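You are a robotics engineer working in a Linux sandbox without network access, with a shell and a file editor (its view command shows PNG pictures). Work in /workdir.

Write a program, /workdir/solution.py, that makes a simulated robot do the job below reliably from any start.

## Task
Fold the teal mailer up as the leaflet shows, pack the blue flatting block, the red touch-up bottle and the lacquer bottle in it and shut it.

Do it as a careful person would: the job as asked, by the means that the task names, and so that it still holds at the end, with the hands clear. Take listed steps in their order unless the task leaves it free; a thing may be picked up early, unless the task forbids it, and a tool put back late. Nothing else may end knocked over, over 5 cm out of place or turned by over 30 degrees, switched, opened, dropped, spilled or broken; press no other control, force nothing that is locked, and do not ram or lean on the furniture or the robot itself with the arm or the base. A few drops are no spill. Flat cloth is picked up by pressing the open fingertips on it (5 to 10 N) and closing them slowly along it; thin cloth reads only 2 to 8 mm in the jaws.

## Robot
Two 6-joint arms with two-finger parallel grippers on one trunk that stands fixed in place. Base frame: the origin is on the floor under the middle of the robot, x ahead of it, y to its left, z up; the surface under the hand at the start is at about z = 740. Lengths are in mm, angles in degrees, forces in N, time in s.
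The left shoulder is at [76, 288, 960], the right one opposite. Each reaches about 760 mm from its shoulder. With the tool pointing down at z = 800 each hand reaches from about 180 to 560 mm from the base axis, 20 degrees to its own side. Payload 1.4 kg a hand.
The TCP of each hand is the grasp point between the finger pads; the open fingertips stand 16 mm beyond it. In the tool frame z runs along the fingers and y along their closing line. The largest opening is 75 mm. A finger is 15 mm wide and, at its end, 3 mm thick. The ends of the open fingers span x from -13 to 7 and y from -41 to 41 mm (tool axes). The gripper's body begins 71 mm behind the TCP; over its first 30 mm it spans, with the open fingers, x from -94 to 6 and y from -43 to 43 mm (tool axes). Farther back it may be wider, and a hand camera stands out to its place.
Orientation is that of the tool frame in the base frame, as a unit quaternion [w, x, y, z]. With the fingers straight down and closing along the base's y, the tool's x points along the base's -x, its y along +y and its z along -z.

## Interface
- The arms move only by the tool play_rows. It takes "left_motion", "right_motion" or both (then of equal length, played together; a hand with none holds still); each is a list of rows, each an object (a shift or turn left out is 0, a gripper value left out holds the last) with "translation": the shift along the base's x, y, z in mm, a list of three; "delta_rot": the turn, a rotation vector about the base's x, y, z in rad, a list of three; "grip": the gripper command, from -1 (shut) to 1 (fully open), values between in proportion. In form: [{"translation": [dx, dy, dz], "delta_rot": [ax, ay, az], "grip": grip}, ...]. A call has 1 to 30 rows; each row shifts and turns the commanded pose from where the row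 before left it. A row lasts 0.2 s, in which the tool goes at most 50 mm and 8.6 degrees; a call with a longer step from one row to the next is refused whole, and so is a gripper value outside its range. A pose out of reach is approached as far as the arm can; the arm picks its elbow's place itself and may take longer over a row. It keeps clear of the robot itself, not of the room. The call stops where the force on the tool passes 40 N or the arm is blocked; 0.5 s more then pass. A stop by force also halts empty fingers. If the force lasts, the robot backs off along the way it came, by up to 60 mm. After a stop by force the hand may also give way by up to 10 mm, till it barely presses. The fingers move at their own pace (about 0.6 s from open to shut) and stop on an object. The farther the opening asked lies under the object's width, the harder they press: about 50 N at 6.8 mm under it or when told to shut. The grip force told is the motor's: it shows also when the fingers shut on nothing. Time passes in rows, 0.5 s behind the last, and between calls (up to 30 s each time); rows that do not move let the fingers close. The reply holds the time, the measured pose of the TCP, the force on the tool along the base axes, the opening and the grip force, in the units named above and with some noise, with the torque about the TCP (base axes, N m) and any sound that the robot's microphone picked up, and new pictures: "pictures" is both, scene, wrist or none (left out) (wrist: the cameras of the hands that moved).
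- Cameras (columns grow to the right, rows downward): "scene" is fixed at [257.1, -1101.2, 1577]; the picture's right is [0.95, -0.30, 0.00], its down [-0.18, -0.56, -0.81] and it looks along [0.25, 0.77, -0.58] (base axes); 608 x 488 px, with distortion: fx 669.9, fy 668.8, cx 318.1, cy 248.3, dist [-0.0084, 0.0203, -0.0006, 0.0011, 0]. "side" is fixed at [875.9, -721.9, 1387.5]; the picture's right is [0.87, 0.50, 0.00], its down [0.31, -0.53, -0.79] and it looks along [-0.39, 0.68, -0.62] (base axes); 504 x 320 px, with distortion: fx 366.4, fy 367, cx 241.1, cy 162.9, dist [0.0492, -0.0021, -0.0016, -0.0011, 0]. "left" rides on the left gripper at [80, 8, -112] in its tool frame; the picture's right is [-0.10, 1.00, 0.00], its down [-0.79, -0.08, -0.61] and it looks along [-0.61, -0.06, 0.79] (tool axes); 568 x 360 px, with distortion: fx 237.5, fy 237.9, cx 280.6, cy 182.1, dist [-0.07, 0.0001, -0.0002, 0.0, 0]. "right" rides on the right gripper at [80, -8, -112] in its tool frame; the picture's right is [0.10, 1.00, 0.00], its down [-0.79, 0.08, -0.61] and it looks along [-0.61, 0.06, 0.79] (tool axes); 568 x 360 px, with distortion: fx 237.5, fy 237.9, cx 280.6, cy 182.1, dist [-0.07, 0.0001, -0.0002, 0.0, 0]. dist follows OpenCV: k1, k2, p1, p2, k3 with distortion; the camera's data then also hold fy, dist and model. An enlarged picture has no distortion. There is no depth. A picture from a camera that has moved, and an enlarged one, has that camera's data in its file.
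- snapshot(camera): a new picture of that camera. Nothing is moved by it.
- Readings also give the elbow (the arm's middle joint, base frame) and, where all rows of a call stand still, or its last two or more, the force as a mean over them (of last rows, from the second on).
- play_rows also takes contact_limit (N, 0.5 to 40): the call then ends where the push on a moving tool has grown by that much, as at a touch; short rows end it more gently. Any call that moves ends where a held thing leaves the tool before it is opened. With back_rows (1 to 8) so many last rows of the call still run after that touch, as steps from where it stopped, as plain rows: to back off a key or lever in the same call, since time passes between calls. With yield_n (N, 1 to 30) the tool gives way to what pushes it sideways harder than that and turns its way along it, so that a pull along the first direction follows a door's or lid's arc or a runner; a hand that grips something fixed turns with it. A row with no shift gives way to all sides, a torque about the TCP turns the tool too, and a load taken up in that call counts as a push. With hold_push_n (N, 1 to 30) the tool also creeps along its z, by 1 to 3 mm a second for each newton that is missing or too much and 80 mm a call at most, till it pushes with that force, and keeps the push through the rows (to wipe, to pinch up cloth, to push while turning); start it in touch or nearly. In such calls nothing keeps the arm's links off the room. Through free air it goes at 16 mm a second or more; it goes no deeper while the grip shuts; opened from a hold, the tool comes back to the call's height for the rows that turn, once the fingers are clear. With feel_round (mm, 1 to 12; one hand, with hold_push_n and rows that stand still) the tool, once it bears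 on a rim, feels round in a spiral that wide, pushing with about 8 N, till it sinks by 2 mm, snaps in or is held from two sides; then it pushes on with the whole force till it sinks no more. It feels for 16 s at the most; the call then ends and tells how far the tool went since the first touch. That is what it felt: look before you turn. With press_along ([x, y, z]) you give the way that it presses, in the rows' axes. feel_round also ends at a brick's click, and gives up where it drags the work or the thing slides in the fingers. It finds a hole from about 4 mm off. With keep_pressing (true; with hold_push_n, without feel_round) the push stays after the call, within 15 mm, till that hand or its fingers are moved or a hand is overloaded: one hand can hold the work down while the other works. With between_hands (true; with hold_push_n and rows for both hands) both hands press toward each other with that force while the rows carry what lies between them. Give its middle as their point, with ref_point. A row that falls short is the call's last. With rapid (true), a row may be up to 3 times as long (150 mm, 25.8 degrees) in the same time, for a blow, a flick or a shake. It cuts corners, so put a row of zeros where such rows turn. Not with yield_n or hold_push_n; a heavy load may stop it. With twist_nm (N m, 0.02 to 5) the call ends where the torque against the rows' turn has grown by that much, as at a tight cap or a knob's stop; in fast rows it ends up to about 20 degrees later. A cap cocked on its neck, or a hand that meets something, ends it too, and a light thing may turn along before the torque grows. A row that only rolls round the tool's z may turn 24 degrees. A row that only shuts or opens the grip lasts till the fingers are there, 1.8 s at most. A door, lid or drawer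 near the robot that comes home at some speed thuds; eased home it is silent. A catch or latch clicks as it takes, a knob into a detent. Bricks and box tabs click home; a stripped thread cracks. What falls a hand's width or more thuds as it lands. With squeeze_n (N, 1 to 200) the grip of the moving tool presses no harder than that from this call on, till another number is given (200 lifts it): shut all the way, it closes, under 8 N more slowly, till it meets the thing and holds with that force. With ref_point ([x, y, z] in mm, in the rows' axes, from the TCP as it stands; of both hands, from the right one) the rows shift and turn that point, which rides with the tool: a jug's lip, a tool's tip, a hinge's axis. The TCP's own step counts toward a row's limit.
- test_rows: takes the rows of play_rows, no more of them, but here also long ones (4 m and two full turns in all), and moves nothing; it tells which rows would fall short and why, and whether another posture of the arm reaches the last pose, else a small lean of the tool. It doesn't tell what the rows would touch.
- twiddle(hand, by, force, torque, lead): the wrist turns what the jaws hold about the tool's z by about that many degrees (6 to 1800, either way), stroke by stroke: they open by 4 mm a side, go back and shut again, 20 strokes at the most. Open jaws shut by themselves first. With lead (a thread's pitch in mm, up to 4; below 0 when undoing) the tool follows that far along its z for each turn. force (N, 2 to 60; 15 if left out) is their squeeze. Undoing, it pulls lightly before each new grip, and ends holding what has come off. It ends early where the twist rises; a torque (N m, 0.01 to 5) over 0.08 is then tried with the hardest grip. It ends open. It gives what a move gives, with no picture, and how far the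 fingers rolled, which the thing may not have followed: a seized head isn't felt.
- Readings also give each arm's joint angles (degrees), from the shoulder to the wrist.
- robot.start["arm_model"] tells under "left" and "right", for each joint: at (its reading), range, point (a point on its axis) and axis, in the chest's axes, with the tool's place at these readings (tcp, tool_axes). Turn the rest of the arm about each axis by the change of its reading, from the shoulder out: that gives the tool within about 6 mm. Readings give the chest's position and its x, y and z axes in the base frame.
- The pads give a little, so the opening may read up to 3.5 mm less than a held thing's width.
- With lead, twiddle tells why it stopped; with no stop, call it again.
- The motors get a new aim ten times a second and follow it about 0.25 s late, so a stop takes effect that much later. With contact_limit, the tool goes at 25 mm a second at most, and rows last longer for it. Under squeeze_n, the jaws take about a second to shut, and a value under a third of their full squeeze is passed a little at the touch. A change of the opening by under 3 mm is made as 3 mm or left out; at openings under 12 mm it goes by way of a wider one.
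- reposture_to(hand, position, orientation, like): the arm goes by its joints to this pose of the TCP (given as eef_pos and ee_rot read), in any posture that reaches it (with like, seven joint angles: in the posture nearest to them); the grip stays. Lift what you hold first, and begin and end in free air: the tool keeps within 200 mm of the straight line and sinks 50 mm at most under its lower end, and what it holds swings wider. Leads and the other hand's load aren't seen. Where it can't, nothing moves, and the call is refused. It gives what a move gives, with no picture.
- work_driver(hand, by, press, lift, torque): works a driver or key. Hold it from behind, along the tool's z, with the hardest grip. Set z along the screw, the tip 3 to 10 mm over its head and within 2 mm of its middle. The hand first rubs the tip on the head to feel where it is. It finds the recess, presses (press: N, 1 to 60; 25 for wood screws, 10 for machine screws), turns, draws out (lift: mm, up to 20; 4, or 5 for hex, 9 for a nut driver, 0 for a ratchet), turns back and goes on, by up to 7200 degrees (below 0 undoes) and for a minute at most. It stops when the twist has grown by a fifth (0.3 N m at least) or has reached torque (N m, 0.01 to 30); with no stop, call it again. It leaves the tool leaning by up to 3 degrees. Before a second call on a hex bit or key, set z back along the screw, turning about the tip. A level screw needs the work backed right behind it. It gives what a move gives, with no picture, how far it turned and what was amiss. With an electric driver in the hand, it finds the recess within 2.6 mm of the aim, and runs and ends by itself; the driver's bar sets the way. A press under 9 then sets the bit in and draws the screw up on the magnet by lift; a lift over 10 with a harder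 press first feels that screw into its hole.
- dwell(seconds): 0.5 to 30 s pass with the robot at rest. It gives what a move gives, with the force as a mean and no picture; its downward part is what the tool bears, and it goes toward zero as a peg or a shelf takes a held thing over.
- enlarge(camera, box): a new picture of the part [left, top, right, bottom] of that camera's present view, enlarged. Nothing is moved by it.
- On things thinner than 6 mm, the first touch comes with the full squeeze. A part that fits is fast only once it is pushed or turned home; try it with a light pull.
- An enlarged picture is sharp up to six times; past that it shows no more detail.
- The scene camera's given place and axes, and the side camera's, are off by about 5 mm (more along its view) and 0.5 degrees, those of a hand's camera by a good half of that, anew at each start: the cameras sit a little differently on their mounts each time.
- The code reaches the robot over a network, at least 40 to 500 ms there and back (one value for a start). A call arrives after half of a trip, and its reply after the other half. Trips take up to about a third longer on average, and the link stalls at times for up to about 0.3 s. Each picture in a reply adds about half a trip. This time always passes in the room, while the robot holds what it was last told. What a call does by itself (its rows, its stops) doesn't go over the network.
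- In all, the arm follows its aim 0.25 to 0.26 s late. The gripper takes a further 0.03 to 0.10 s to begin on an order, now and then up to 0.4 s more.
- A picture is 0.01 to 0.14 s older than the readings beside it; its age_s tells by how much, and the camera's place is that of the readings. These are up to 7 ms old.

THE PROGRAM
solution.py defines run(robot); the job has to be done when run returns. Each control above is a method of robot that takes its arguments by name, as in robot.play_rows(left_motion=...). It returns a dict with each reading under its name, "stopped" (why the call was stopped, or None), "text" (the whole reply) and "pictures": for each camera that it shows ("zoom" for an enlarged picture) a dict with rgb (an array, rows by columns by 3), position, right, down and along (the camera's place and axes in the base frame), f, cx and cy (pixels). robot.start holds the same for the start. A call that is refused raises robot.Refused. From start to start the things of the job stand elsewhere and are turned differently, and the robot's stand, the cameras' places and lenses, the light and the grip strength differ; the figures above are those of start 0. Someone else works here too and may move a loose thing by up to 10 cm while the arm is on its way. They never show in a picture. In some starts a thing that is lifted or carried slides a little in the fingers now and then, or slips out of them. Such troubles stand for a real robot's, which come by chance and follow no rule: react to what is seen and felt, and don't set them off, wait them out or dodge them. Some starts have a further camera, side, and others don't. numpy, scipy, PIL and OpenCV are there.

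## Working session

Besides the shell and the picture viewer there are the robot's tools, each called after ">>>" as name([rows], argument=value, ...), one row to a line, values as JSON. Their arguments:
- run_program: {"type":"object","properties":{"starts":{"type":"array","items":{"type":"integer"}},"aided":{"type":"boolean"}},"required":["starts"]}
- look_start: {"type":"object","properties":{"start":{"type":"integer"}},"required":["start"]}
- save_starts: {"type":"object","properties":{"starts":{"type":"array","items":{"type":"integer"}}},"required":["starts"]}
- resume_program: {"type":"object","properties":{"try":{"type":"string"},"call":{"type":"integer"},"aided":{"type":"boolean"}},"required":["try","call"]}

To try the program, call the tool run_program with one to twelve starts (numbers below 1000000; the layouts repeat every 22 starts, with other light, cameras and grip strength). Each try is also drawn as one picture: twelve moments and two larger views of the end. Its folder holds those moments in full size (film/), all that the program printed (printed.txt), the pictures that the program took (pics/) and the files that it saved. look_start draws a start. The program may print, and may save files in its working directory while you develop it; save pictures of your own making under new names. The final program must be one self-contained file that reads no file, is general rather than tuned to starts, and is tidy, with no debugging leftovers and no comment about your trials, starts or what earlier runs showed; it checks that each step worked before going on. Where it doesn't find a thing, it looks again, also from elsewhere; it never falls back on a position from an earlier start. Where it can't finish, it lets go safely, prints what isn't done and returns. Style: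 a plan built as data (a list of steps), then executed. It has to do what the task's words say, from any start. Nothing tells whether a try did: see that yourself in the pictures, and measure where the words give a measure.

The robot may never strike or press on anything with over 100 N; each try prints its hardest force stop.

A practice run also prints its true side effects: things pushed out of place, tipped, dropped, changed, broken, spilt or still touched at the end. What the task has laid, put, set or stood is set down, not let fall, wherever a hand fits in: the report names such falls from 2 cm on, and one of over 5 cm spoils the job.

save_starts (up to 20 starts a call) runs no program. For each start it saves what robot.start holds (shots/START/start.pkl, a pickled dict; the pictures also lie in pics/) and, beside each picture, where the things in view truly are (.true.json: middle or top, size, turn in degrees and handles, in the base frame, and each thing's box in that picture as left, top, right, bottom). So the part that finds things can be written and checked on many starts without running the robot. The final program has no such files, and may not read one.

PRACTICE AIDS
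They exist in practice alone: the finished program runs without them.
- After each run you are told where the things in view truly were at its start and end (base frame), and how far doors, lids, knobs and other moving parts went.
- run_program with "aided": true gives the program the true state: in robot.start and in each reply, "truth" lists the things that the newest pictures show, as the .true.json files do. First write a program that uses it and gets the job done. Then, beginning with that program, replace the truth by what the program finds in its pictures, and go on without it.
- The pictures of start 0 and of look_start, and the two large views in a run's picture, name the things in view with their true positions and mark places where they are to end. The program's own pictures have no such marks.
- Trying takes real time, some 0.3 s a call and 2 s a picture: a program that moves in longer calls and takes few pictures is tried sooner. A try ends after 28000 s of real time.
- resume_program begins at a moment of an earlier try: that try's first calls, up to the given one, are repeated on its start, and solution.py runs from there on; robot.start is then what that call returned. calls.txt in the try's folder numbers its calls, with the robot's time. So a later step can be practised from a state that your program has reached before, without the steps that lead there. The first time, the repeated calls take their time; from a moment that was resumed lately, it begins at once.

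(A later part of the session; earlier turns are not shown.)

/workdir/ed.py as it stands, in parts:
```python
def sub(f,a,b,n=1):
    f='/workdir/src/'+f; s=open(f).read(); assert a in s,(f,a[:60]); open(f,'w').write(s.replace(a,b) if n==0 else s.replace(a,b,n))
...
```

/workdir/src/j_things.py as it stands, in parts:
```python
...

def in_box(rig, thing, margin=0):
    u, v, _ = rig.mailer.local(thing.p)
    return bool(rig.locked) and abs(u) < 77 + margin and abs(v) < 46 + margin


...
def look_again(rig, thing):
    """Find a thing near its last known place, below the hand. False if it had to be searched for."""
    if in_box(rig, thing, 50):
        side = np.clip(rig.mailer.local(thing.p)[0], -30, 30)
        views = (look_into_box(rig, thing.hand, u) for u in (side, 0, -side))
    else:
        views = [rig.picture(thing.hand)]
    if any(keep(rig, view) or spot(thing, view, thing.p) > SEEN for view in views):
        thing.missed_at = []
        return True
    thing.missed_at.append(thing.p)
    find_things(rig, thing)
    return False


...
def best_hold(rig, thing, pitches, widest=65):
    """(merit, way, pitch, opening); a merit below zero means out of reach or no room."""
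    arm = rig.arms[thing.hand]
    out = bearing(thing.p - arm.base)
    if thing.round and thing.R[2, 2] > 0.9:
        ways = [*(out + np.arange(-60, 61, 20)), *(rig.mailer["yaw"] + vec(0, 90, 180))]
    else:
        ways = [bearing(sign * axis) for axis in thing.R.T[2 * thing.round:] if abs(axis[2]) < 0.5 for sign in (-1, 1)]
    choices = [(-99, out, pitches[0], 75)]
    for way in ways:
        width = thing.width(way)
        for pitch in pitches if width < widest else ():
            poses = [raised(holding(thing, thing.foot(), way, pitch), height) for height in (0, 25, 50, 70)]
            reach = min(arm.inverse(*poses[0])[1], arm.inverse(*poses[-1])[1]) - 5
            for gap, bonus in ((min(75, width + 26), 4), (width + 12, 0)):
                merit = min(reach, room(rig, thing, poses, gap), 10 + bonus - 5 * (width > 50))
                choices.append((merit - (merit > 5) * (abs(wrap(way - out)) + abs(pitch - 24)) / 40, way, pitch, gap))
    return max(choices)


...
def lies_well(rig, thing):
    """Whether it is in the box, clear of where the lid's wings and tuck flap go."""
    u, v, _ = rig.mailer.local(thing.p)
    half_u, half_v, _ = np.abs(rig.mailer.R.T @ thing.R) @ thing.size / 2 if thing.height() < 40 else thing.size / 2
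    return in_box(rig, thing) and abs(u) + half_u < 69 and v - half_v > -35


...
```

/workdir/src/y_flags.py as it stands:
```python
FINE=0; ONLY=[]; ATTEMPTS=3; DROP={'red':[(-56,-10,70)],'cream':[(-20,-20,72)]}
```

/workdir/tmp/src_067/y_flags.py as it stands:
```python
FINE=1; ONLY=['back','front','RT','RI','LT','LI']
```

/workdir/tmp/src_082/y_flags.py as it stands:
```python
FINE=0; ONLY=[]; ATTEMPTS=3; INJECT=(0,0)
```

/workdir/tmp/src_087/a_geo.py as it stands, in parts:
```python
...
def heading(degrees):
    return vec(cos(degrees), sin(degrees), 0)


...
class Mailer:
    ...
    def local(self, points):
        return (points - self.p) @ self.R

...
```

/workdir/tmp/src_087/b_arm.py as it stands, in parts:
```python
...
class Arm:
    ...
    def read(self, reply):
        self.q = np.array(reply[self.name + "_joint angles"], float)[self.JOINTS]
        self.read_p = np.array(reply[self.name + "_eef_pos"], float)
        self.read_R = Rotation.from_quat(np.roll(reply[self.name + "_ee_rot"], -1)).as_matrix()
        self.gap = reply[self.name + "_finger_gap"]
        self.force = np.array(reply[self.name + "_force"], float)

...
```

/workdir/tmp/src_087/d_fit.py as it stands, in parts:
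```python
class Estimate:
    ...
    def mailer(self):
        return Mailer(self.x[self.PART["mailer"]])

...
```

```bash
cd /workdir; cut -c1-230 runs/090_start17/log.txt | head -70
```

```text
== step 12 pack the blue flatting block call 495
-- pack [blue] 495
spot blue right 0.84 [ 587. -318.6 750. ] -2.0 True T[577, -307, 750] y179.0 t0
gap 37.5 [ 589.8 -318.5 747. ] -2.0 29 13.9
! moved 503 blue fl [576.0 -308.0 750.0] [381.0 -41.0 824.0] 1
! moved 504 blue fl [381.0 -41.0 824.0] [386.0 -39.0 824.0] 1
! moved 505 blue fl [386.0 -39.0 824.0] [386.0 -39.0 764.0] 1
! moved 506 blue fl [386.0 -39.0 764.0] [385.0 -40.0 758.0] 1
peek 510 [391.0, -12.0, 741.0] y-93.0 t0 back=89 front=90 LI=88 LO=90 LT=91 RI=89 RO=90 RT=90
T[389, -41, 753] y177.0 t0 T[391, -12, 741] y-93.0 t0
look 514 [0.76 0.59] [408.6 -13.8 740. -0. -0. -94.4] front=90 back=90 LFE=90 LBE=90 LO=90 LT=90 LI=90 RFE=90 RBE=90 RO=90 RT=90 RI=90 | true [391.0, -12.0, 741.0] y-93.0 t0 back=89 front=90 LI=88 LT=91 RI=89 RO=90 RT=90
== step 13 pack the red touch-up bottle call 514
-- pack [red] 514
spot red left 0.83 [289.1 455.2 760. ] 0.00 True T[277, 453, 760] y-65.0 t0
gap 30.9 [289.6 458.1 751.7] 74.1 39 12.6
! moved 522 red tou [276.0 454.0 760.0] [384.0 49.0 831.0] 1
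! moved 523 red tou [384.0 49.0 831.0] [384.0 49.0 763.0] 0
DROPPED T[384, 49, 763] y-143.0 t0
spot red left 0.79 [398.3 42.3 760. ] 0.00 True T[384, 49, 763] y-143.0 t0
look 532 [0.76 0.01] [404.2 -18.1 740. 0. -0. -93.7] front=90 back=90 LFE=90 LBE=90 LO=90 LT=90 LI=90 RFE=90 RBE=90 RO=90 RT=90 RI=90 | true [391.0, -12.0, 741.0] y-93.0 t0 back=89 front=90 LBE=89 LI=88 LO=90 LT=91 RT=90
== step 14 pack the lacquer bottle call 532
-- pack [cream] 532
spot cream left 0.66 [489. 442.9 760. ] 0.00 True T[473, 442, 760] y-73.0 t0
gap 30.9 [491.3 444.2 752.3] 18.4 39 13.6
! moved 540 lacquer [472.0 445.0 760.0] [368.0 9.0 832.0] 1
! moved 541 lacquer [368.0 9.0 832.0] [369.0 8.0 763.0] 0
DROPPED T[369, 8, 763] y-96.0 t0
spot cream left 0.89 [380. 5.2 760. ] 0.00 True T[369, 8, 763] y-96.0 t0
look 550 [0.80 0.01] [404.7 -18.9 740. 0. -0. -93.4] front=90 back=90 LFE=90 LBE=90 LO=90 LT=90 LI=90 RFE=90 RBE=90 RO=90 RT=90 RI=90 | true [391.0, -12.0, 741.0] y-93.0 t0 back=89 front=90 LBE=89 LI=88 LO=90 LT=91 RT=90
spot cream left 0.83 [382.4 4.2 760. ] 0.00 True T[369, 8, 763] y-96.0 t0
# 559 stopped in row 3 (left hand): the force on the tool passed its limit at 42 N (the readings are from after the stop); the commanded pose is now the measured one
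! moved 560 blue fl [389.0 -40.0 753.0] [409.0 -41.0 753.0] 0
! moved 560 red tou [384.0 49.0 763.0] [402.0 49.0 763.0] 0
! moved 560 lacquer [368.0 9.0 763.0] [387.0 8.0 763.0] 0
gap 2.4 [379.2 3.5 801.7] -93.4 8 0.21
spot cream left 0.69 [401.1 3.9 760. ] 0.00 True T[387, 8, 763] y-96.0 t0
spot cream left 0.70 [401.2 3.5 760. ] 0.00 True T[387, 8, 763] y-96.0 t0
# 572 stopped in row 3 (left hand): the force on the tool passed its limit at 40 N (the readings are from after the stop); the commanded pose is now the measured one
! moved 572 blue fl [409.0 -41.0 753.0] [415.0 -43.0 753.0] 0
! moved 572 red tou [402.0 49.0 763.0] [406.0 47.0 763.0] 0
gap 33.9 [402.2 -0.4 752.8] -93.4 8 4.0
! moved 575 blue fl [418.0 -44.0 753.0] [393.0 486.0 840.0] 3
! moved 575 red tou [408.0 45.0 763.0] [316.0 438.0 848.0] 3
! moved 575 lacquer [393.0 5.0 763.0] [359.0 441.0 851.0] 2
! moved 577 blue fl [393.0 489.0 839.0] [392.0 489.0 762.0] 3
! moved 577 red tou [316.0 440.0 847.0] [316.0 440.0 770.0] 3
! moved 577 lacquer [359.0 444.0 850.0] [359.0 444.0 773.0] 2
! moved 581 blue fl [394.0 489.0 757.0] [393.0 490.0 753.0] 0
! moved 581 lacquer [361.0 444.0 767.0] [361.0 445.0 763.0] 0
parked [369.7 438.4 760.1]
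spot cream left 0.22 [371.9 465.9 756. ] -34.0 False T[361, 445, 763] y35.0 t0
spot cream left 0.32 [510.8 506. 756. ] 24.0 False T[361, 445, 763] y35.0 t0
spot cream left 0.08 [510.9 499.7 756. ] 148.0 False T[361, 445, 763] y35.0 t0
spot cream left 0.11 [379.8 447.8 756. ] 52.0 False T[361, 445, 763] y35.0 t0
spot cream left 0.33 [799.8 254.8 756. ] 15.0 False T[361, 445, 763] y35.0 t0
spot cream left 0.30 [379.4 444.6 760. ] 0.00 True T[361, 445, 763] y35.0 t0
spot cream left 0.35 [677.2 91.3 756. ] -11.0 False T[361, 445, 763] y35.0 t0
FAILED 597 [pack park look_again find_things] Trouble('the lacquer bottle is nowhere to be seen') 
# 615 right hand out of reach, approached as far as the arm can: row 10 (row 10: joint 4 at its end (1 is at the shoulder); short by 34.0 mm and 3.0 degrees)
# 626 right hand out of reach, approached as far as the arm can: row 2 (row 2: joint 4 at its end (1 is at the shoulder); short by 15.0 mm and 0.0 degrees)
```

View /workdir/runs/090_start17/film.png

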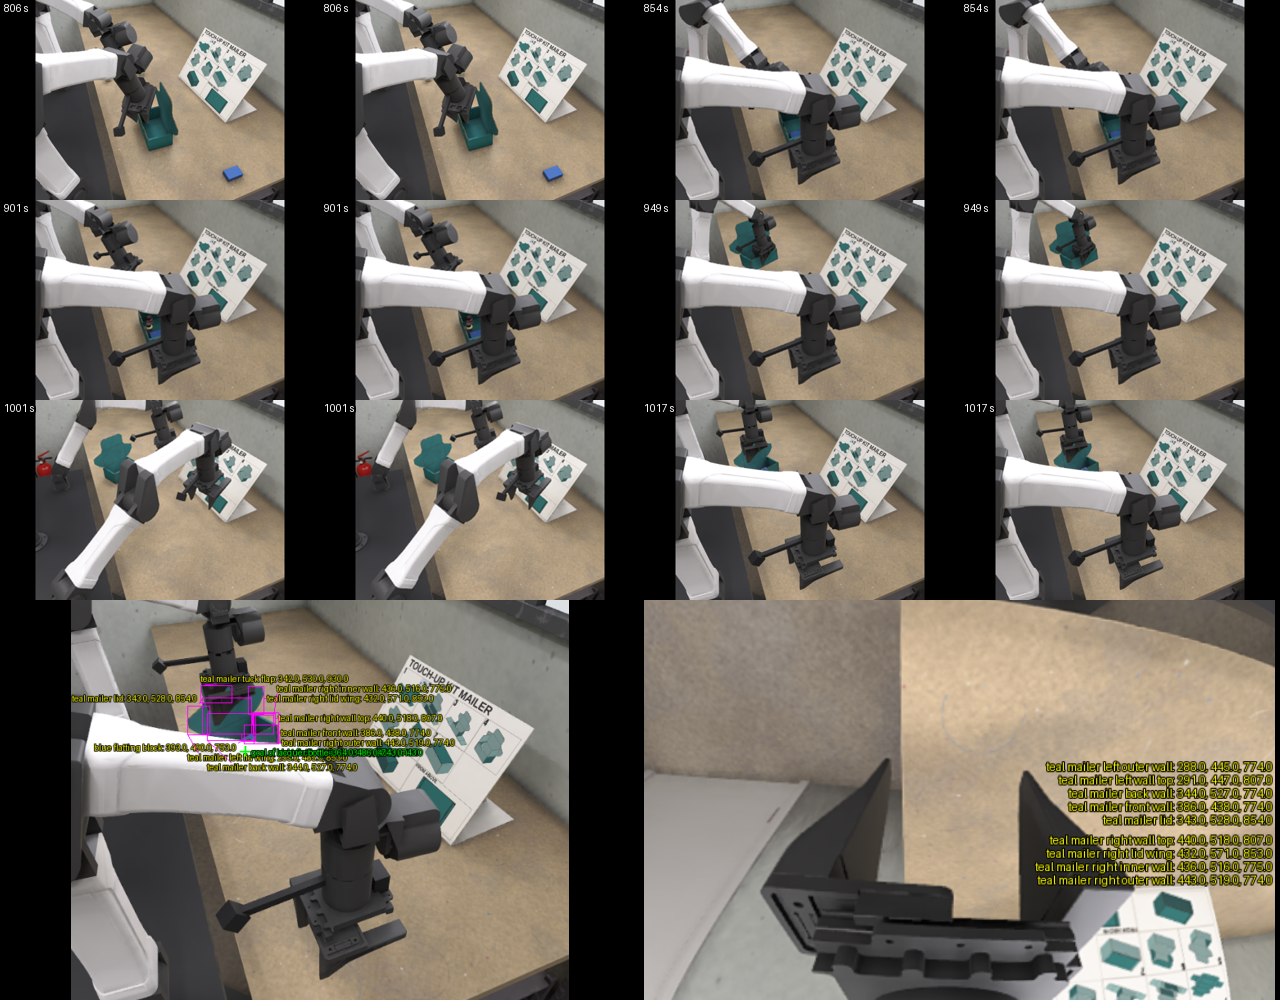

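```bash
cd /workdir; cat src/a_geo.py src/b_arm.py src/e_rig.py
```

```text
import re

import cv2
import numpy as np
from scipy.spatial.transform import Rotation

TABLE = 740.0
CARD = 3.0
UP = np.array([0.0, 0.0, 1.0])
TIP = np.array([0.0, 0.0, 16.0])
CORNER = np.array([5.0, 0.0, 16.0])
HANDS = ("left", "right")
OTHER = {"left": "right", "right": "left"}
OUTWARD = {"left": 1, "right": -1}


class Trouble(Exception):
    """A step did not come out as it should."""


# ---------------------------------------------------------------- geometry

def vec(*values):
    return np.array(values, float)


def unit(v):
    return np.asarray(v, float) / np.linalg.norm(v)


def limited(v, most):
    return v * most / max(most, np.linalg.norm(v))


def sin(degrees):
    return np.sin(np.radians(degrees))


def cos(degrees):
    return np.cos(np.radians(degrees))


def wrap(degrees):
    return (degrees + 180) % 360 - 180


def heading(degrees):
    return vec(cos(degrees), sin(degrees), 0)


def bearing(v):
    return np.degrees(np.arctan2(v[1], v[0]))


def rot(rotvec):
    return cv2.Rodrigues(np.asarray(rotvec, float))[0]


def turn(axis, degrees):
    return rot(np.asarray(axis, float) * np.radians(degrees))


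def rotvec(R):
    return Rotation.from_matrix(R).as_rotvec()


def inside(polygon, points):
    a, b = polygon, np.roll(polygon, -1, 0)
    x, y = points[:, :1], points[:, 1:2]
    cut = (b[:, 0] - a[:, 0]) * (y - a[:, 1]) / (b[:, 1] - a[:, 1] + 1e-12) + a[:, 0]
    return (((a[:, 1] > y) != (b[:, 1] > y)) & (x < cut)).sum(1) % 2 == 1


# ---------------------------------------------------------------- the mailer
# Its frame lies under the middle of the floor panel: u to the right, v toward the lid, w up.

def make_panels():
    """name: (parent, point on the crease, axis that folds it inward, outline on the flat blank)"""
    def arc(u, v, radius, first, last, n):
        return [(u + radius * cos(t), v + radius * sin(t)) for t in np.linspace(first, last, n)]

    def strip(u0, u1, half0, half1):
        return [(u0, -half0), (u1, -half1), (u1, half1), (u0, half0)]

    def band(half, v0, v1):
        return [(-half, v0), (half, v0), (half, v1), (-half, v1)]

    panels = {
        "floor": (None, (0, 0), (1, 0), band(85.7, -49, 49)),
        "front": ("floor", (0, -49), (-1, 0),
                  [(-82.4, -49), (-82.4, -114)] + arc(0, -114, 11, 180, 0, 7) + [(82.4, -114), (82.4, -49)]),
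        "back": ("floor", (0, 49), (1, 0), band(82.4, 49, 114)),
        "lid": ("back", (0, 114), (1, 0), band(74.4, 114, 208.6)),
        "tuck": ("lid", (0, 208.6), (1, 0),
                 [(-69.4, 208.6), (69.4, 208.6)] + arc(45.4, 243, 24, 0, 90, 5) + arc(-45.4, 243, 24, 90, 180, 5)),
    }
    ear = [(82.4, 52), (123, 52), (126.5, 55.5), (126.5, 97), (102, 111), (82.4, 112)]
    wing = [(74.4, 117), (84, 118), (94, 122), (104, 129), (116, 140), (129.5, 156), (129.5, 182), (74.4, 202)]
    for sign, side in ((-1, "left "), (1, "right ")):
        for name, parent, outline in (
                ("front ear", "front", [(u, -v) for u, v in ear[::-1]]),
                ("back ear", "back", ear),
                ("wing", "lid", wing),
                ("outer", "floor", strip(85.7, 150.8, 50, 50)),
                ("top", side + "outer", strip(150.8, 157.5, 46, 46)),
                ("inner", side + "top", strip(157.5, 219.5, 46, 43.5))):
            panels[side + name] = (parent, (sign * outline[0][0], 0), (0, -sign),
                                   [(sign * u, v) for u, v in outline[::sign]])
    return {name: (parent, vec(*point, CARD / 2), vec(*axis, 0), np.array(outline, float))
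            for name, (parent, point, axis, outline) in panels.items()}


def make_rim(spacing=4.0):
    """Points along all outlines: their panel, place, outward direction and whether they lie on a crease."""
    rows = []
    for index, name in enumerate(NAMES):
        outline = PANELS[name][3]
        for a, b in zip(outline, np.roll(outline, -1, 0)):
            n = max(1, round(np.linalg.norm(b - a) / spacing))
            out = unit([b[1] - a[1], a[0] - b[0]])
            points = a + np.outer((np.arange(n) + 0.5) / n, b - a)
            crease = np.any([inside(PANELS[m][3], points + 0.4 * out) for m in NAMES if m != name], 0)
            rows += [(index, *point, *out, flag) for point, flag in zip(points, crease)]
    rows = np.array(rows)
    return rows[:, 0].astype(int), rows[:, 1:3], rows[:, 3:5], rows[:, 5] > 0


def hangs_on(name, crease):
    return name is not None and (name == crease or hangs_on(PANELS[name][0], crease))


PANELS = make_panels()
NAMES = list(PANELS)
CREASES = NAMES[1:]
RIM_PANEL, RIM_POINT, RIM_OUT, RIM_CREASE = make_rim()
HANGS_ON = np.array([[hangs_on(name, crease) for crease in CREASES] for name in NAMES])


class Mailer:
    """Its state: place (3), tilt about x and y, yaw, then the angle of every crease (mm, degrees)."""
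    KEYS = ["x", "y", "z", "tilt x", "tilt y", "yaw"] + CREASES

    def __init__(self, state):
        self.state = np.array(state, float)
        self.p = self.state[:3]
        self.R = rot(np.radians([state[3], state[4], 0])) @ turn(UP, state[5])
        self.u, self.v = self.R[:, 0], self.R[:, 1]

    @classmethod
    def lying(cls, x, y, yaw):
        return cls([x, y, TABLE, 0, 0, yaw] + [0] * len(CREASES))

    def __getitem__(self, key):
        return self.state[self.KEYS.index(key)]

    def at(self, u, v, w=0.0):
        return self.p + self.R @ vec(u, v, w)

    def local(self, points):
        return (points - self.p) @ self.R

    def frames(self):
        frames = {"floor": (self.R, self.p)}
        for name, angle in zip(CREASES, self.state[6:]):
            parent, point, axis, _ = PANELS[name]
            R, p = frames[parent]
            fold = turn(axis, angle)
            frames[name] = (R @ fold, p + R @ (point - fold @ point))
        return frames

    def on(self, panel, u, v, w=CARD / 2):
        """Where a point of the flat blank is now."""
        R, p = self.frames()[panel]
        return p + R @ vec(u, v, w)


# ---------------------------------------------------------------- the arms

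class Arm:
    """One arm's kinematics, and the errors between its readings and where the hand truly is.

    error: joint offsets (6, degrees), sag under its weight (6, degrees), camera mount (3 mm, 3 degrees).
    """
    JOINTS = [0, 1, 3, 4, 5, 6]
    ERROR_SPREAD = vec(1.2, 1.8, 2.2, 3, 3, 3, 0, .3, .5, .7, .3, 0, 2.2, 2.2, 2.2, .3, .3, .3)
    PLAY_SPREAD = vec(.1, .1, .12, .25, .25, .25)
    STIFFNESS = vec(80, 80, 80, 10, 10, 10)

    def __init__(self, name, start):
        model, chest = start["arm_model"][name], np.array(start["chest position"], float)
        self.name = name
        self.q0 = np.array(model["at"], float)[self.JOINTS]
        self.limits = np.array(model["range"], float)[self.JOINTS]
        self.points = np.array(model["point"], float)[self.JOINTS] + chest
        self.axes = np.array([unit(model["axis"][j]) for j in self.JOINTS])
        self.tcp = np.array(model["tcp"], float) + chest
        self.R0 = Rotation.from_matrix(np.array(model["tool_axes"]).T).as_matrix()
        self.base = vec(*self.points[0][:2], TABLE)
        self.error = np.zeros(18)
        self.read(start)
        self.resync()
        self.unsure = False

    def read(self, reply):
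        self.q = np.array(reply[self.name + "_joint angles"], float)[self.JOINTS]
        self.read_p = np.array(reply[self.name + "_eef_pos"], float)
        self.read_R = Rotation.from_quat(np.roll(reply[self.name + "_ee_rot"], -1)).as_matrix()
        self.gap = reply[self.name + "_finger_gap"]
        self.force = np.array(reply[self.name + "_force"], float)

    def resync(self):
        """After a stop the robot's command is where the hand has got to."""
        self.command, self.aim, self.aim_q = (self.read_p, self.read_R), self.pose(), self.q
        self.push, self.unsure = np.zeros(3), True

    def forward(self, q):
        R, t, points, axes = np.eye(3), np.zeros(3), [], []
        for point, axis, angle in zip(self.points, self.axes, q - self.q0):
            points.append(R @ point + t)
            axes.append(R @ axis)
            joint = turn(axis, angle)
            R, t = R @ joint, t + R @ (point - joint @ point)
        return R @ self.tcp + t, R @ self.R0, np.array(points), np.array(axes)

    def inverse(self, p, R, q=None):
        """Joint angles for a pose, and how far they keep from their limits (below zero: out of reach)."""
        q = vec(bearing(p - self.base), 40, 90, 35, 90, 0) if q is None else q
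        for _ in range(30):
            p_now, R_now, points, axes = self.forward(q)
            miss = np.r_[p - p_now, 200 * rotvec(R @ R_now.T)]
            if np.linalg.norm(miss) < 0.2:
                q = wrap(q)
                return q, np.minimum(q - self.limits[:, 0], self.limits[:, 1] - q).min()
            J = np.vstack([np.cross(axes, p_now - points).T, 200 * axes.T])
            step = np.degrees(J.T @ np.linalg.solve(J @ J.T + 9 * np.eye(6), miss))
            q = q + step * min(1, 25 / np.abs(step).max())
        return np.clip(wrap(q), *self.limits.T), -90.0

    def offsets(self, q, error):
        p, _, points, axes = self.forward(q)
        return error[:6] + error[6:12] * (np.cross(p - points, -UP) * axes).sum(1) / 400

    def drift(self, q, error, play=0):
        """The rigid motion (R, t) from the hand as read at these joint angles to the true hand."""
        p0, R0 = self.forward(q)[:2]
        p1, R1 = self.forward(q + self.offsets(q, error) + play)[:2]
        return R1 @ R0.T, p1 - R1 @ R0.T @ p0

    def pose(self):
        R, t = self.drift(self.q, self.error)
        return R @ self.read_p + t, R @ self.read_R

    def tip(self, offset=TIP):
        p, R = self.pose()
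        return p + R @ offset

    def command_for(self, p, R, push=np.zeros(3)):
        """The pose to ask for so that the hand truly goes to (p, R) while its fingertips push with a force."""
        q, margin = self.inverse(p, R, self.aim_q)
        if margin > -20:
            self.aim_q = q - self.offsets(q, self.error)
        drift, t = self.drift(self.aim_q, self.error)
        p0, R0, points, axes = self.forward(self.aim_q)
        give = np.cross(axes, p0 + R0 @ TIP - points) @ push / 1000 / self.STIFFNESS
        p1, R1 = self.forward(self.aim_q + np.degrees(give))[:2]
        return drift.T @ (p - t) + p1 - p0, R1 @ R0.T @ drift.T @ R


def tool(along, closing, camera):
    """The hand's orientation: fingers along one direction, closing along another, its camera toward a third."""
    z = unit(along)
    x = unit(np.cross(closing, z))
    x = x if x @ camera > 0 else -x
    return np.column_stack([x, np.cross(z, x), z])


def leaning(toward, tilt):
    """A direction that leans from straight down toward a level one."""
    return unit([toward[0], toward[1], 0]) * sin(tilt) - UP * cos(tilt)


def raised(pose, height):
    return pose[0] + height * UP, pose[1]


def tip_at(point, R, offset=TIP):
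    """The pose that puts a point of the hand (the fingertips, unless told otherwise) at a place."""
    return point - R @ offset, R


# ---------------------------------------------------------------- moving and looking

class Rig:
    """The robot, moved in true poses."""

    def __init__(self, robot):
        self.robot = robot
        self.arms = {hand: Arm(hand, robot.start) for hand in HANDS}
        self.known = Estimate(self.arms)
        self.fixed = {name: View(name, picture) for name, picture in robot.start["pictures"].items() if name not in HANDS}
        self.things = make_things()
        self.edge = None
        self.holder = None
        self.locked = set()
        self.stopped = None
        self.clicks = 0

    @property
    def mailer(self):
        return self.known.mailer

    def take(self, reply):
        self.clicks += sum(line.count("click") for line in reply["text"].split("\n") if line.startswith("heard"))
        for arm in self.arms.values():
            if arm.name + "_eef_pos" in reply:
                arm.read(reply)
        return reply

    def line(self, hand, poses, step=35.0, swing=7.0):
        """Poses a row apart, on straight lines from the hand's present aim through the given ones."""
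        (p, R), path = self.arms[hand].aim, []
        for p_next, R_next in poses:
            change = rotvec(R_next @ R.T)
            n = int(np.ceil(max(np.linalg.norm(p_next - p) / step, np.degrees(np.linalg.norm(change)) / swing, 0.5)))
            path += [(p + (p_next - p) * t, rot(change * t) @ R) for t in np.arange(1, n + 1) / n]
            p, R = p_next, R_next
        return path

    def rows(self, hand, marks):
        """The robot's rows for marks of (pose, gap, push)."""
        arm, rows = self.arms[hand], []
        for pose, gap, push in marks:
            (p, R), (p_next, R_next) = arm.command, arm.command_for(*pose, push)
            shift, change = limited(p_next - p, 48), limited(rotvec(R_next @ R.T), 0.147)
            rows.append({"translation": shift.tolist(), "delta_rot": change.tolist()})
            if gap is not None:
                rows[-1]["grip"] = float(np.clip(gap / 37.5 - 1, -1, 1))
            arm.command, arm.aim, arm.push = (p + shift, rot(change) @ R), pose, push
        return rows

    def play(self, paths, gaps=None, pushes=None, sliding=False, **options):
        """Run paths {hand: poses}, together. False if it was cut short.

        gaps {hand: opening, or one for each pose}; pushes {hand: force to build up on the way and then keep}.
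        sliding: card is meant to slide between the fingers, so that its leaving them does not end the move.
        """
        n, done, marks = max(len(path) for path in paths.values()), 0, {}
        for hand, path in paths.items():
            before, gap, push = self.arms[hand].push, (gaps or {}).get(hand), (pushes or {}).get(hand)
            ramped = np.linspace(before, before if push is None else push, n + 1)[1:]
            marks[hand] = [(path[k], gap[k] if np.ndim(gap) else gap, ramped[i])
                           for i, k in enumerate(np.arange(n) * len(path) // n)]
        while done < n:
            rows = {hand + "_motion": self.rows(hand, marks[hand][done:done + 30]) for hand in marks}
            reply = self.take(self.robot.play_rows(**rows, **options))
            self.stopped = reply["stopped"] or ("out of reach" if "out of reach" in reply["text"] else None)
            if not self.stopped:
                done += 30
            elif sliding and "left the tool" in self.stopped:
                row = re.search(r"stopped in row (\d+)", reply["text"])
                done, n = done + (int(row[1]) if row else 30), n + 1
                for hand, arm in self.arms.items():
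                    marks.setdefault(hand, [(arm.aim, None, arm.push)] * (n - 1)).append(marks[hand][-1])
                    arm.command, arm.unsure = (arm.read_p, arm.read_R), True
            else:
                for hand in HANDS if reply["stopped"] else paths:
                    self.arms[hand].resync()
                return False
        return True

    def move(self, hand, *poses, gap=None, push=None, step=35.0, swing=7.0, **options):
        return self.play({hand: self.line(hand, poses, step, swing)}, {hand: gap}, {hand: push}, **options)

    def bear(self, hand, push, rows=5):
        return self.play({hand: [self.arms[hand].aim] * rows}, pushes={hand: push})

    def recover(self, hand):
        """After a stop the robot's command isn't known exactly: set it anew, in free air."""
        arm = self.arms[hand]
        if arm.unsure or np.linalg.norm(arm.read_p - arm.command[0]) > 16:
            p, R = arm.command_for(*arm.aim)
            self.take(self.robot.reposture_to(hand=hand, position=p.tolist(), like=np.insert(arm.q, 2, 0).tolist(),
                                              orientation=np.roll(Rotation.from_matrix(R).as_quat(), 1).tolist()))
            arm.command, arm.unsure = (p, R), False

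    def shift(self, hand, by, **options):
        p, R = self.arms[hand].aim
        return self.move(hand, (p + by, R), **options)

    def grip(self, hand, gap, **options):
        return self.play({hand: [self.arms[hand].aim] * 2}, {hand: gap}, **options)

    def wait(self, seconds):
        self.take(self.robot.dwell(seconds=seconds))

    def picture(self, name, around=None, half=300.0):
        if name in HANDS:
            arm = self.arms[name]
            for _ in range(4):
                before = arm.read_p
                reply = self.take(self.robot.snapshot(camera=name))
                if np.linalg.norm(arm.read_p - before) < 0.6:
                    break
                note("  unsteady", np.linalg.norm(arm.read_p - before))
            return self.known.place(View(name, reply["pictures"][name], arm))
        if around is None:
            return self.known.place(View(name, self.take(self.robot.snapshot(camera=name))["pictures"][name]))
        camera = self.known.place(self.fixed[name])
        size = camera.size / 2 * min(1, 2 * half * camera.f[0] / np.linalg.norm(around - camera.p) / camera.size[0])
        middle = np.clip(camera.project(around), size, camera.size - size)
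        box = [int(round(value)) for value in np.r_[middle - size, middle + size]]
        return self.known.place(View(name, self.take(self.robot.enlarge(camera=name, box=box))["pictures"]["zoom"]))

    def look(self, *cameras, tries=0):
        """Fit the mailer to new pictures. The arms' errors may change with it, and their aims are kept true."""
        before = {hand: arm.drift(arm.aim_q, arm.error) for hand, arm in self.arms.items()}
        views = [self.picture(name, self.mailer.at(0, 30, 40)) for name in cameras]
        self.shares = self.known.fit_any(views, tries)
        for hand, arm in self.arms.items():
            (R0, t0), (R1, t1), (p, R) = before[hand], arm.drift(arm.aim_q, arm.error), arm.aim
            arm.aim = (R1 @ R0.T @ (p - t0) + t1, R1 @ R0.T @ R)
        if max(self.shares) < 0.2 and len(cameras) > 1:
            raise Trouble("the mailer is not where it should be")
        return views
```

```bash
cd /workdir; cat > tmp/e1.py <<'E'
exec(open('/workdir/ed.py').read())
s=open('/workdir/src/j_things.py').read()
s=s.replace('''def in_box(rig, thing, margin=0):
    u, v, _ = rig.mailer.local(thing.p)''','''def in_box(rig, point, margin=0):
    u, v, _ = rig.mailer.local(point)''').replace('in_box(rig, thing, 50)','in_box(rig, thing.p, 50)').replace('in_box(rig, thing)','in_box(rig, thing.p)')
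open('/workdir/src/j_things.py','w').write(s)
sub('j_things.py','''            for gap, bonus in ((min(75, width + 26), 4), (width + 12, 0)):
                merit =''','''            for gap, bonus in ((min(75, width + 26), 4), (width + 12, 0)):
                if in_box(rig, thing.p + gap / 2 * heading(way + 90)) != in_box(rig, thing.p + gap / 2 * heading(way - 90)):
                    continue
                merit =''')
E
python tmp/e1.py; grep -n "in_box" src/*.py | cut -c1-170; ./mk.sh None 087 12 >/dev/null
```

```text
src/j_things.py:47:def in_box(rig, point, margin=0):
src/j_things.py:62:    if in_box(rig, thing.p, 50):
src/j_things.py:112:                if in_box(rig, thing.p + gap / 2 * heading(way + 90)) != in_box(rig, thing.p + gap / 2 * heading(way - 90)):
src/j_things.py:248:    return in_box(rig, thing.p) and abs(u) + half_u < 69 and v - half_v > -35
src/j_things.py:256:        if lies_well(rig, thing) or in_box(rig, thing.p) and best_hold(rig, thing, PITCHES)[0] < 0:
src/j_things.py:258:        if in_box(rig, thing.p) or not ready_to_pack(rig, thing, pitch):
```

>>> resume_program(try="087_start17", call=495, aided=true)

```text
start 17: the program ran to its end; ended at 1169 s after 190 calls; force stops 0; side effects: none; picture: runs/091_start17/film.png
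truly, at the start (base frame, mm): teal mailer middle [546.0, 104.0, 741.0], turned 108.0 degrees; blue flatting block middle [310.0, -202.0, 750.0], turned -135.0 degrees; teal mailer inside top [542.0, 102.0, 743.0], turned 108.0 degrees; red touch-up bottle middle [277.0, 453.0, 760.0], turned -65.0 degrees; lacquer bottle middle [477.0, 384.0, 760.0], turned -81.0 degrees; teal mailer tuck flap middle [320.0, 31.0, 741.0], turned to -0.0 degrees (shut 90.0, open 0.0); teal mailer lid middle [392.0, 54.0, 741.0], turned to -0.0 degrees (shut 90.0, open 0.0); teal mailer left lid wing middle [423.0, -39.0, 741.0], turned to 0.0 degrees (shut 90.0, open 0.0); teal mailer right lid wing middle [363.0, 148.0, 741.0], turned to 0.0 degrees (shut 90.0, open 0.0); teal mailer right inner wall middle [488.0, 284.0, 741.0], turned to -0.0 degrees (shut 90.0, open 0.0); teal mailer back wall middle [468.0, 79.0, 741.0], turned to -0.0 degrees (shut 90.0, open 0.0); teal mailer right back ear middle [438.0, 178.0, 741.0], turned to 0.0 degrees (shut 90.0, open 0.0); teal mailer right wall top middle [499.0, 251.0, 741.0], turned to -0.0 degrees (shut 90.0, open 0.0); teal mailer left back ear middle [502.0, -20.0, 741.0], turned to 0.0 degrees (shut 90.0, open 0.0); teal mailer right outer wall middle [510.0, 216.0, 741.0], turned to -0.0 degrees (shut 90.0, open 0.0); teal mailer left outer wall middle [582.0, -9.0, 741.0], turned to -0.0 degrees (shut 90.0, open 0.0)
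truly, at the end (base frame, mm): teal mailer middle [395.0, -13.0, 741.0], turned -93.0 degrees; blue flatting block middle [392.0, -42.0, 753.0], turned 179.0 degrees; teal mailer inside top [399.0, -13.0, 743.0], turned -93.0 degrees; teal mailer right wall top middle [391.0, -95.0, 807.0], turned to 89.7 degrees (shut 90.0, open 0.0); teal mailer right outer wall middle [391.0, -99.0, 774.0], turned to 89.6 degrees (shut 90.0, open 0.0); teal mailer right inner wall middle [391.0, -92.0, 775.0], turned to 89.6 degrees (shut 90.0, open 0.0); teal mailer right lid wing middle [394.0, -86.0, 781.0], turned to 93.0 degrees (shut 90.0, open 0.0); teal mailer left wall top middle [399.0, 70.0, 807.0], turned to 89.5 degrees (shut 90.0, open 0.0); teal mailer left outer wall middle [399.0, 73.0, 774.0], turned to 89.6 degrees (shut 90.0, open 0.0); teal mailer left inner wall middle [399.0, 66.0, 775.0], turned to 89.9 degrees (shut 90.0, open 0.0); teal mailer left lid wing middle [401.0, 62.0, 781.0], turned to 89.1 degrees (shut 90.0, open 0.0); teal mailer lid middle [395.0, -13.0, 804.0], turned to 91.5 degrees (shut 90.0, open 0.0); teal mailer front wall middle [346.0, -10.0, 774.0], turned to 89.2 degrees (shut 90.0, open 0.0); teal mailer tuck flap middle [349.0, -11.0, 773.0], turned to 88.1 degrees (shut 90.0, open 0.0); teal mailer back wall middle [443.0, -15.0, 774.0], turned to 91.2 degrees (shut 90.0, open 0.0)
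truly, parts that move: teal mailer tuck flap turns from 90 (shut) to 0 (open) degrees: -0 at the start, -0 to 123.9 on the way, 88.1 at the end; teal mailer lid turns from 90 (shut) to 0 (open) degrees: -0 at the start, -4 to 91.5 on the way, 91.5 at the end; teal mailer left lid wing turns from 90 (shut) to 0 (open) degrees: 0 at the start, 0 to 151.2 on the way, 89.1 at the end; teal mailer right lid wing turns from 90 (shut) to 0 (open) degrees: 0 at the start, -1.3 to 156.3 on the way, 93 at the end; teal mailer right inner wall turns from 90 (shut) to 0 (open) degrees: -0 at the start, -0 to 89.6 on the way, 89.6 at the end; teal mailer back wall turns from 90 (shut) to 0 (open) degrees: -0 at the start, -0 to 91.2 on the way, 91.2 at the end; teal mailer right back ear turns from 90 (shut) to 0 (open) degrees: 0 at the start, 0 to 0 on the way, 0 at the end; teal mailer right wall top turns from 90 (shut) to 0 (open) degrees: -0 at the start, -0 to 90.2 on the way, 89.7 at the end
```

```bash
cd /workdir; grep -n "moved\|spot\|DROPPED\|FAILED" runs/091_start17/log.txt | cut -c1-150 | tail -12; echo "FINE=0; ONLY=[]; ATTEMPTS=3; DROP={}" > src/y_flags.py; cp -r src tmp/src_092; ./mk.sh
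```

```text
14:spot red left 0.83 [288.9 455.1 760. ] 0.00 True T[277, 453, 760] y-65.0 t0
16:! moved 522 red tou [276.0 454.0 760.0] [380.0 48.0 832.0] 1
17:! moved 523 red tou [380.0 48.0 832.0] [380.0 48.0 763.0] 0
18:DROPPED T[380, 48, 763] y-142.0 t0
19:spot red left 0.82 [394. 43.4 760. ] 0.00 True T[380, 48, 763] y-142.0 t0
23:spot cream left 0.62 [487.4 441.3 760. ] 0.00 True T[473, 442, 760] y-73.0 t0
25:! moved 540 lacquer [473.0 444.0 760.0] [369.0 8.0 833.0] 1
26:! moved 541 lacquer [369.0 8.0 833.0] [369.0 9.0 763.0] 0
27:DROPPED T[369, 9, 763] y-94.0 t0
28:spot cream left 0.89 [380.8 5.6 760. ] 0.00 True T[369, 9, 763] y-94.0 t0
40:! moved 581 lacquer [370.0 9.0 763.0] [373.0 6.0 763.0] 0
41:! moved 585 red tou [384.0 48.0 763.0] [381.0 49.0 766.0] 1
```

>>> run_program(starts=[25,28,29,31,32,33,34,35,36,37,38,41], aided=true)

```text
start 25: the program ran to its end; ended at 1287 s after 647 calls; force stops 0; side effects: none; picture: runs/092_start25/film.png
truly, at the start (base frame, mm): teal mailer middle [435.0, 15.0, 741.0], turned -77.0 degrees; blue flatting block middle [364.0, -286.0, 750.0], turned -155.0 degrees; teal mailer inside top [438.0, 16.0, 743.0], turned -77.0 degrees; red touch-up bottle middle [362.0, 437.0, 760.0], turned 96.0 degrees; lacquer bottle middle [283.0, 208.0, 760.0], turned 169.0 degrees; teal mailer left inner wall middle [392.0, 200.0, 741.0], turned to -0.0 degrees (shut 90.0, open 0.0); teal mailer left wall top middle [400.0, 166.0, 741.0], turned to -0.0 degrees (shut 90.0, open 0.0); teal mailer front wall middle [355.0, -3.0, 741.0], turned to 0.0 degrees (shut 90.0, open 0.0); teal mailer right front ear middle [380.0, -104.0, 741.0], turned to -0.0 degrees (shut 90.0, open 0.0); teal mailer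 left front ear middle [333.0, 99.0, 741.0], turned to -0.0 degrees (shut 90.0, open 0.0); teal mailer left outer wall middle [408.0, 131.0, 741.0], turned to -0.0 degrees (shut 90.0, open 0.0); teal mailer left back ear middle [489.0, 134.0, 741.0], turned to 0.0 degrees (shut 90.0, open 0.0); teal mailer right outer wall middle [461.0, -100.0, 741.0], turned to -0.0 degrees (shut 90.0, open 0.0); teal mailer right wall top middle [469.0, -135.0, 741.0], turned to -0.0 degrees (shut 90.0, open 0.0); teal mailer right inner wall middle [477.0, -169.0, 741.0], turned to -0.0 degrees (shut 90.0, open 0.0); teal mailer left lid wing middle [569.0, 147.0, 741.0], turned to 0.0 degrees (shut 90.0, open 0.0)
truly, at the end (base frame, mm): teal mailer middle [390.0, -8.0, 741.0], turned -92.0 degrees; blue flatting block middle [387.0, -52.0, 753.0], turned -178.0 degrees; teal mailer inside top [394.0, -8.0, 743.0], turned -92.0 degrees; red touch-up bottle middle [405.0, 25.0, 763.0], turned 70.0 degrees; lacquer bottle middle [374.0, -7.0, 763.0], turned -173.0 degrees; teal mailer right wall top middle [387.0, -91.0, 806.0], turned to 93.2 degrees (shut 90.0, open 0.0); teal mailer right front ear middle [359.0, -90.0, 773.0], turned to 89.4 degrees (shut 90.0, open 0.0); teal mailer left wall top middle [393.0, 75.0, 807.0], turned to 89.7 degrees (shut 90.0, open 0.0); teal mailer right outer wall middle [386.0, -94.0, 774.0], turned to 89.6 degrees (shut 90.0, open 0.0); teal mailer right inner wall middle [387.0, -87.0, 774.0], turned to 86.1 degrees (shut 90.0, open 0.0); teal mailer right lid wing middle [389.0, -81.0, 781.0], turned to 92.8 degrees (shut 90.0, open 0.0); teal mailer left front ear middle [365.0, 76.0, 773.0], turned to 89.4 degrees (shut 90.0, open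 0.0); teal mailer right back ear middle [413.0, -92.0, 772.0], turned to 89.4 degrees (shut 90.0, open 0.0); teal mailer left outer wall middle [393.0, 78.0, 774.0], turned to 89.6 degrees (shut 90.0, open 0.0); teal mailer left inner wall middle [393.0, 71.0, 775.0], turned to 89.7 degrees (shut 90.0, open 0.0); teal mailer left lid wing middle [394.0, 67.0, 781.0], turned to 89.1 degrees (shut 90.0, open 0.0)
truly, parts that move: teal mailer left inner wall turns from 90 (shut) to 0 (open) degrees: -0 at the start, -0 to 110.9 on the way, 89.7 at the end; teal mailer left wall top turns from 90 (shut) to 0 (open) degrees: -0 at the start, -0.4 to 98.1 on the way, 89.7 at the end; teal mailer front wall turns from 90 (shut) to 0 (open) degrees: 0 at the start, -12.7 to 140 on the way, 89.2 at the end; teal mailer right front ear turns from 90 (shut) to 0 (open) degrees: -0 at the start, -10.6 to 154.8 on the way, 89.4 at the end; teal mailer left front ear turns from 90 (shut) to 0 (open) degrees: -0 at the start, -10.6 to 156.3 on the way, 89.4 at the end; teal mailer left outer wall turns from 90 (shut) to 0 (open) degrees: -0 at the start, -0.4 to 90.4 on the way, 89.6 at the end; teal mailer left back ear turns from 90 (shut) to 0 (open) degrees: 0 at the start, -23.8 to 155.3 on the way, 89.4 at the end; teal mailer right outer wall turns from 90 (shut) to 0 (open) degrees: -0 at the start, -2 to 90.6 on the way, 89.6 at the end

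start 28: the program ran to its end; ended at 1195 s after 676 calls; force stops 0; side effects: none; picture: runs/092_start28/film.png
truly, at the start (base frame, mm): teal mailer middle [400.0, -65.0, 741.0], turned -51.0 degrees; blue flatting block middle [511.0, -466.0, 750.0], turned 70.0 degrees; teal mailer inside top [403.0, -62.0, 743.0], turned -51.0 degrees; red touch-up bottle middle [486.0, 235.0, 760.0], turned -164.0 degrees; lacquer bottle middle [357.0, 182.0, 760.0], turned 116.0 degrees; teal mailer front wall middle [337.0, -115.0, 741.0], turned to 0.0 degrees (shut 90.0, open 0.0); teal mailer left front ear middle [273.0, -34.0, 741.0], turned to -0.0 degrees (shut 90.0, open 0.0); teal mailer right front ear middle [402.0, -196.0, 741.0], turned to -0.0 degrees (shut 90.0, open 0.0); teal mailer left outer wall middle [326.0, 28.0, 741.0], turned to -0.0 degrees (shut 90.0, open 0.0); teal mailer right outer wall middle [474.0, -157.0, 741.0], turned to -0.0 degrees (shut 90.0, open 0.0); teal mailer left wall top middle [304.0, 56.0, 741.0], turned to -0.0 degrees (shut 90.0, open 0.0); teal mailer right wall top middle [496.0, -185.0, 741.0], turned to -0.0 degrees (shut 90.0, open 0.0); teal mailer back wall middle [464.0, -14.0, 741.0], turned to -0.0 degrees (shut 90.0, open 0.0); teal mailer left inner wall middle [282.0, 83.0, 741.0], turned to -0.0 degrees (shut 90.0, open 0.0); teal mailer left back ear middle [398.0, 66.0, 741.0], turned to 0.0 degrees (shut 90.0, open 0.0); teal mailer right back ear middle [527.0, -96.0, 741.0], turned to 0.0 degrees (shut 90.0, open 0.0)
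truly, at the end (base frame, mm): teal mailer middle [385.0, -7.0, 741.0], turned -92.0 degrees; blue flatting block middle [387.0, -50.0, 753.0], turned 0.0 degrees; teal mailer inside top [389.0, -8.0, 743.0], turned -92.0 degrees; red touch-up bottle middle [407.0, 23.0, 763.0], turned -176.0 degrees; lacquer bottle middle [375.0, -10.0, 763.0], turned 136.0 degrees; teal mailer right wall top middle [382.0, -90.0, 806.0], turned to 92.9 degrees (shut 90.0, open 0.0); teal mailer left wall top middle [388.0, 75.0, 806.0], turned to 92.0 degrees (shut 90.0, open 0.0); teal mailer right front ear middle [354.0, -89.0, 773.0], turned to 89.4 degrees (shut 90.0, open 0.0); teal mailer right outer wall middle [382.0, -93.0, 774.0], turned to 89.6 degrees (shut 90.0, open 0.0); teal mailer right lid wing middle [384.0, -82.0, 781.0], turned to 89.9 degrees (shut 90.0, open 0.0); teal mailer right inner wall middle [382.0, -86.0, 775.0], turned to 86.5 degrees (shut 90.0, open 0.0); teal mailer left front ear middle [360.0, 76.0, 773.0], turned to 89.4 degrees (shut 90.0, open 0.0); teal mailer left outer wall middle [388.0, 79.0, 774.0], turned to 89.6 degrees (shut 90.0, open 0.0); teal mailer right back ear middle [409.0, -91.0, 772.0], turned to 89.4 degrees (shut 90.0, open 0.0); teal mailer left inner wall middle [388.0, 71.0, 775.0], turned to 87.4 degrees (shut 90.0, open 0.0); teal mailer left lid wing middle [389.0, 66.0, 781.0], turned to 91.5 degrees (shut 90.0, open 0.0)
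truly, parts that move: teal mailer front wall turns from 90 (shut) to 0 (open) degrees: 0 at the start, -15.1 to 139.9 on the way, 89.2 at the end; teal mailer left front ear turns from 90 (shut) to 0 (open) degrees: -0 at the start, -10.1 to 151 on the way, 89.4 at the end; teal mailer right front ear turns from 90 (shut) to 0 (open) degrees: -0 at the start, -10.1 to 156.9 on the way, 89.4 at the end; teal mailer left outer wall turns from 90 (shut) to 0 (open) degrees: -0 at the start, -7.6 to 90.4 on the way, 89.6 at the end; teal mailer right outer wall turns from 90 (shut) to 0 (open) degrees: -0 at the start, -1.9 to 90.5 on the way, 89.6 at the end; teal mailer left wall top turns from 90 (shut) to 0 (open) degrees: -0 at the start, -4.1 to 99 on the way, 92 at the end; teal mailer right wall top turns from 90 (shut) to 0 (open) degrees: -0 at the start, -0.6 to 97.8 on the way, 92.9 at the end; teal mailer back wall turns from 90 (shut) to 0 (open) degrees: -0 at the start, -1.4 to 145 on the way, 91.1 at the end

start 29: the program ran to its end; ended at 1287 s after 671 calls; force stops 0; side effects: none; picture: runs/092_start29/film.png
truly, at the start (base frame, mm): teal mailer middle [404.0, -195.0, 741.0], turned -90.0 degrees; blue flatting block middle [529.0, -388.0, 750.0], turned -24.0 degrees; teal mailer inside top [408.0, -195.0, 743.0], turned -90.0 degrees; red touch-up bottle middle [616.0, 90.0, 760.0], turned 159.0 degrees; lacquer bottle middle [436.0, 181.0, 760.0], turned 8.0 degrees; teal mailer left inner wall middle [405.0, -6.0, 741.0], turned to -0.0 degrees (shut 90.0, open 0.0); teal mailer left front ear middle [324.0, -91.0, 741.0], turned to -0.0 degrees (shut 90.0, open 0.0); teal mailer left wall top middle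 [404.0, -41.0, 741.0], turned to -0.0 degrees (shut 90.0, open 0.0); teal mailer left outer wall middle [404.0, -77.0, 741.0], turned to -0.0 degrees (shut 90.0, open 0.0); teal mailer right front ear middle [323.0, -299.0, 741.0], turned to -0.0 degrees (shut 90.0, open 0.0); teal mailer front wall middle [322.0, -195.0, 741.0], turned to 0.0 degrees (shut 90.0, open 0.0); teal mailer right outer wall middle [403.0, -314.0, 741.0], turned to -0.0 degrees (shut 90.0, open 0.0); teal mailer right wall top middle [403.0, -350.0, 741.0], turned to -0.0 degrees (shut 90.0, open 0.0); teal mailer right inner wall middle [402.0, -385.0, 741.0], turned to -0.0 degrees (shut 90.0, open 0.0); teal mailer left back ear middle [484.0, -92.0, 741.0], turned to 0.0 degrees (shut 90.0, open 0.0); teal mailer right back ear middle [483.0, -300.0, 741.0], turned to 0.0 degrees (shut 90.0, open 0.0)
truly, at the end (base frame, mm): teal mailer middle [371.0, -17.0, 741.0], turned -95.0 degrees; blue flatting block middle [371.0, -64.0, 753.0], turned -1.0 degrees; teal mailer inside top [375.0, -17.0, 743.0], turned -95.0 degrees; red touch-up bottle middle [390.0, 20.0, 763.0], turned 160.0 degrees; lacquer bottle middle [363.0, -15.0, 763.0], turned 17.0 degrees; teal mailer right wall top middle [364.0, -99.0, 806.0], turned to 93.4 degrees (shut 90.0, open 0.0); teal mailer right outer wall middle [363.0, -102.0, 774.0], turned to 89.6 degrees (shut 90.0, open 0.0); teal mailer right lid wing middle [366.0, -91.0, 781.0], turned to 89.5 degrees (shut 90.0, open 0.0); teal mailer right inner wall middle [364.0, -95.0, 774.0], turned to 86.0 degrees (shut 90.0, open 0.0); teal mailer left wall top middle [379.0, 66.0, 807.0], turned to 89.7 degrees (shut 90.0, open 0.0); teal mailer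 right back ear middle [390.0, -101.0, 772.0], turned to 89.4 degrees (shut 90.0, open 0.0); teal mailer left front ear middle [351.0, 68.0, 773.0], turned to 89.4 degrees (shut 90.0, open 0.0); teal mailer left outer wall middle [379.0, 69.0, 774.0], turned to 89.6 degrees (shut 90.0, open 0.0); teal mailer left inner wall middle [378.0, 62.0, 775.0], turned to 89.6 degrees (shut 90.0, open 0.0); teal mailer left lid wing middle [380.0, 58.0, 781.0], turned to 89.1 degrees (shut 90.0, open 0.0); teal mailer left back ear middle [405.0, 63.0, 772.0], turned to 89.4 degrees (shut 90.0, open 0.0)
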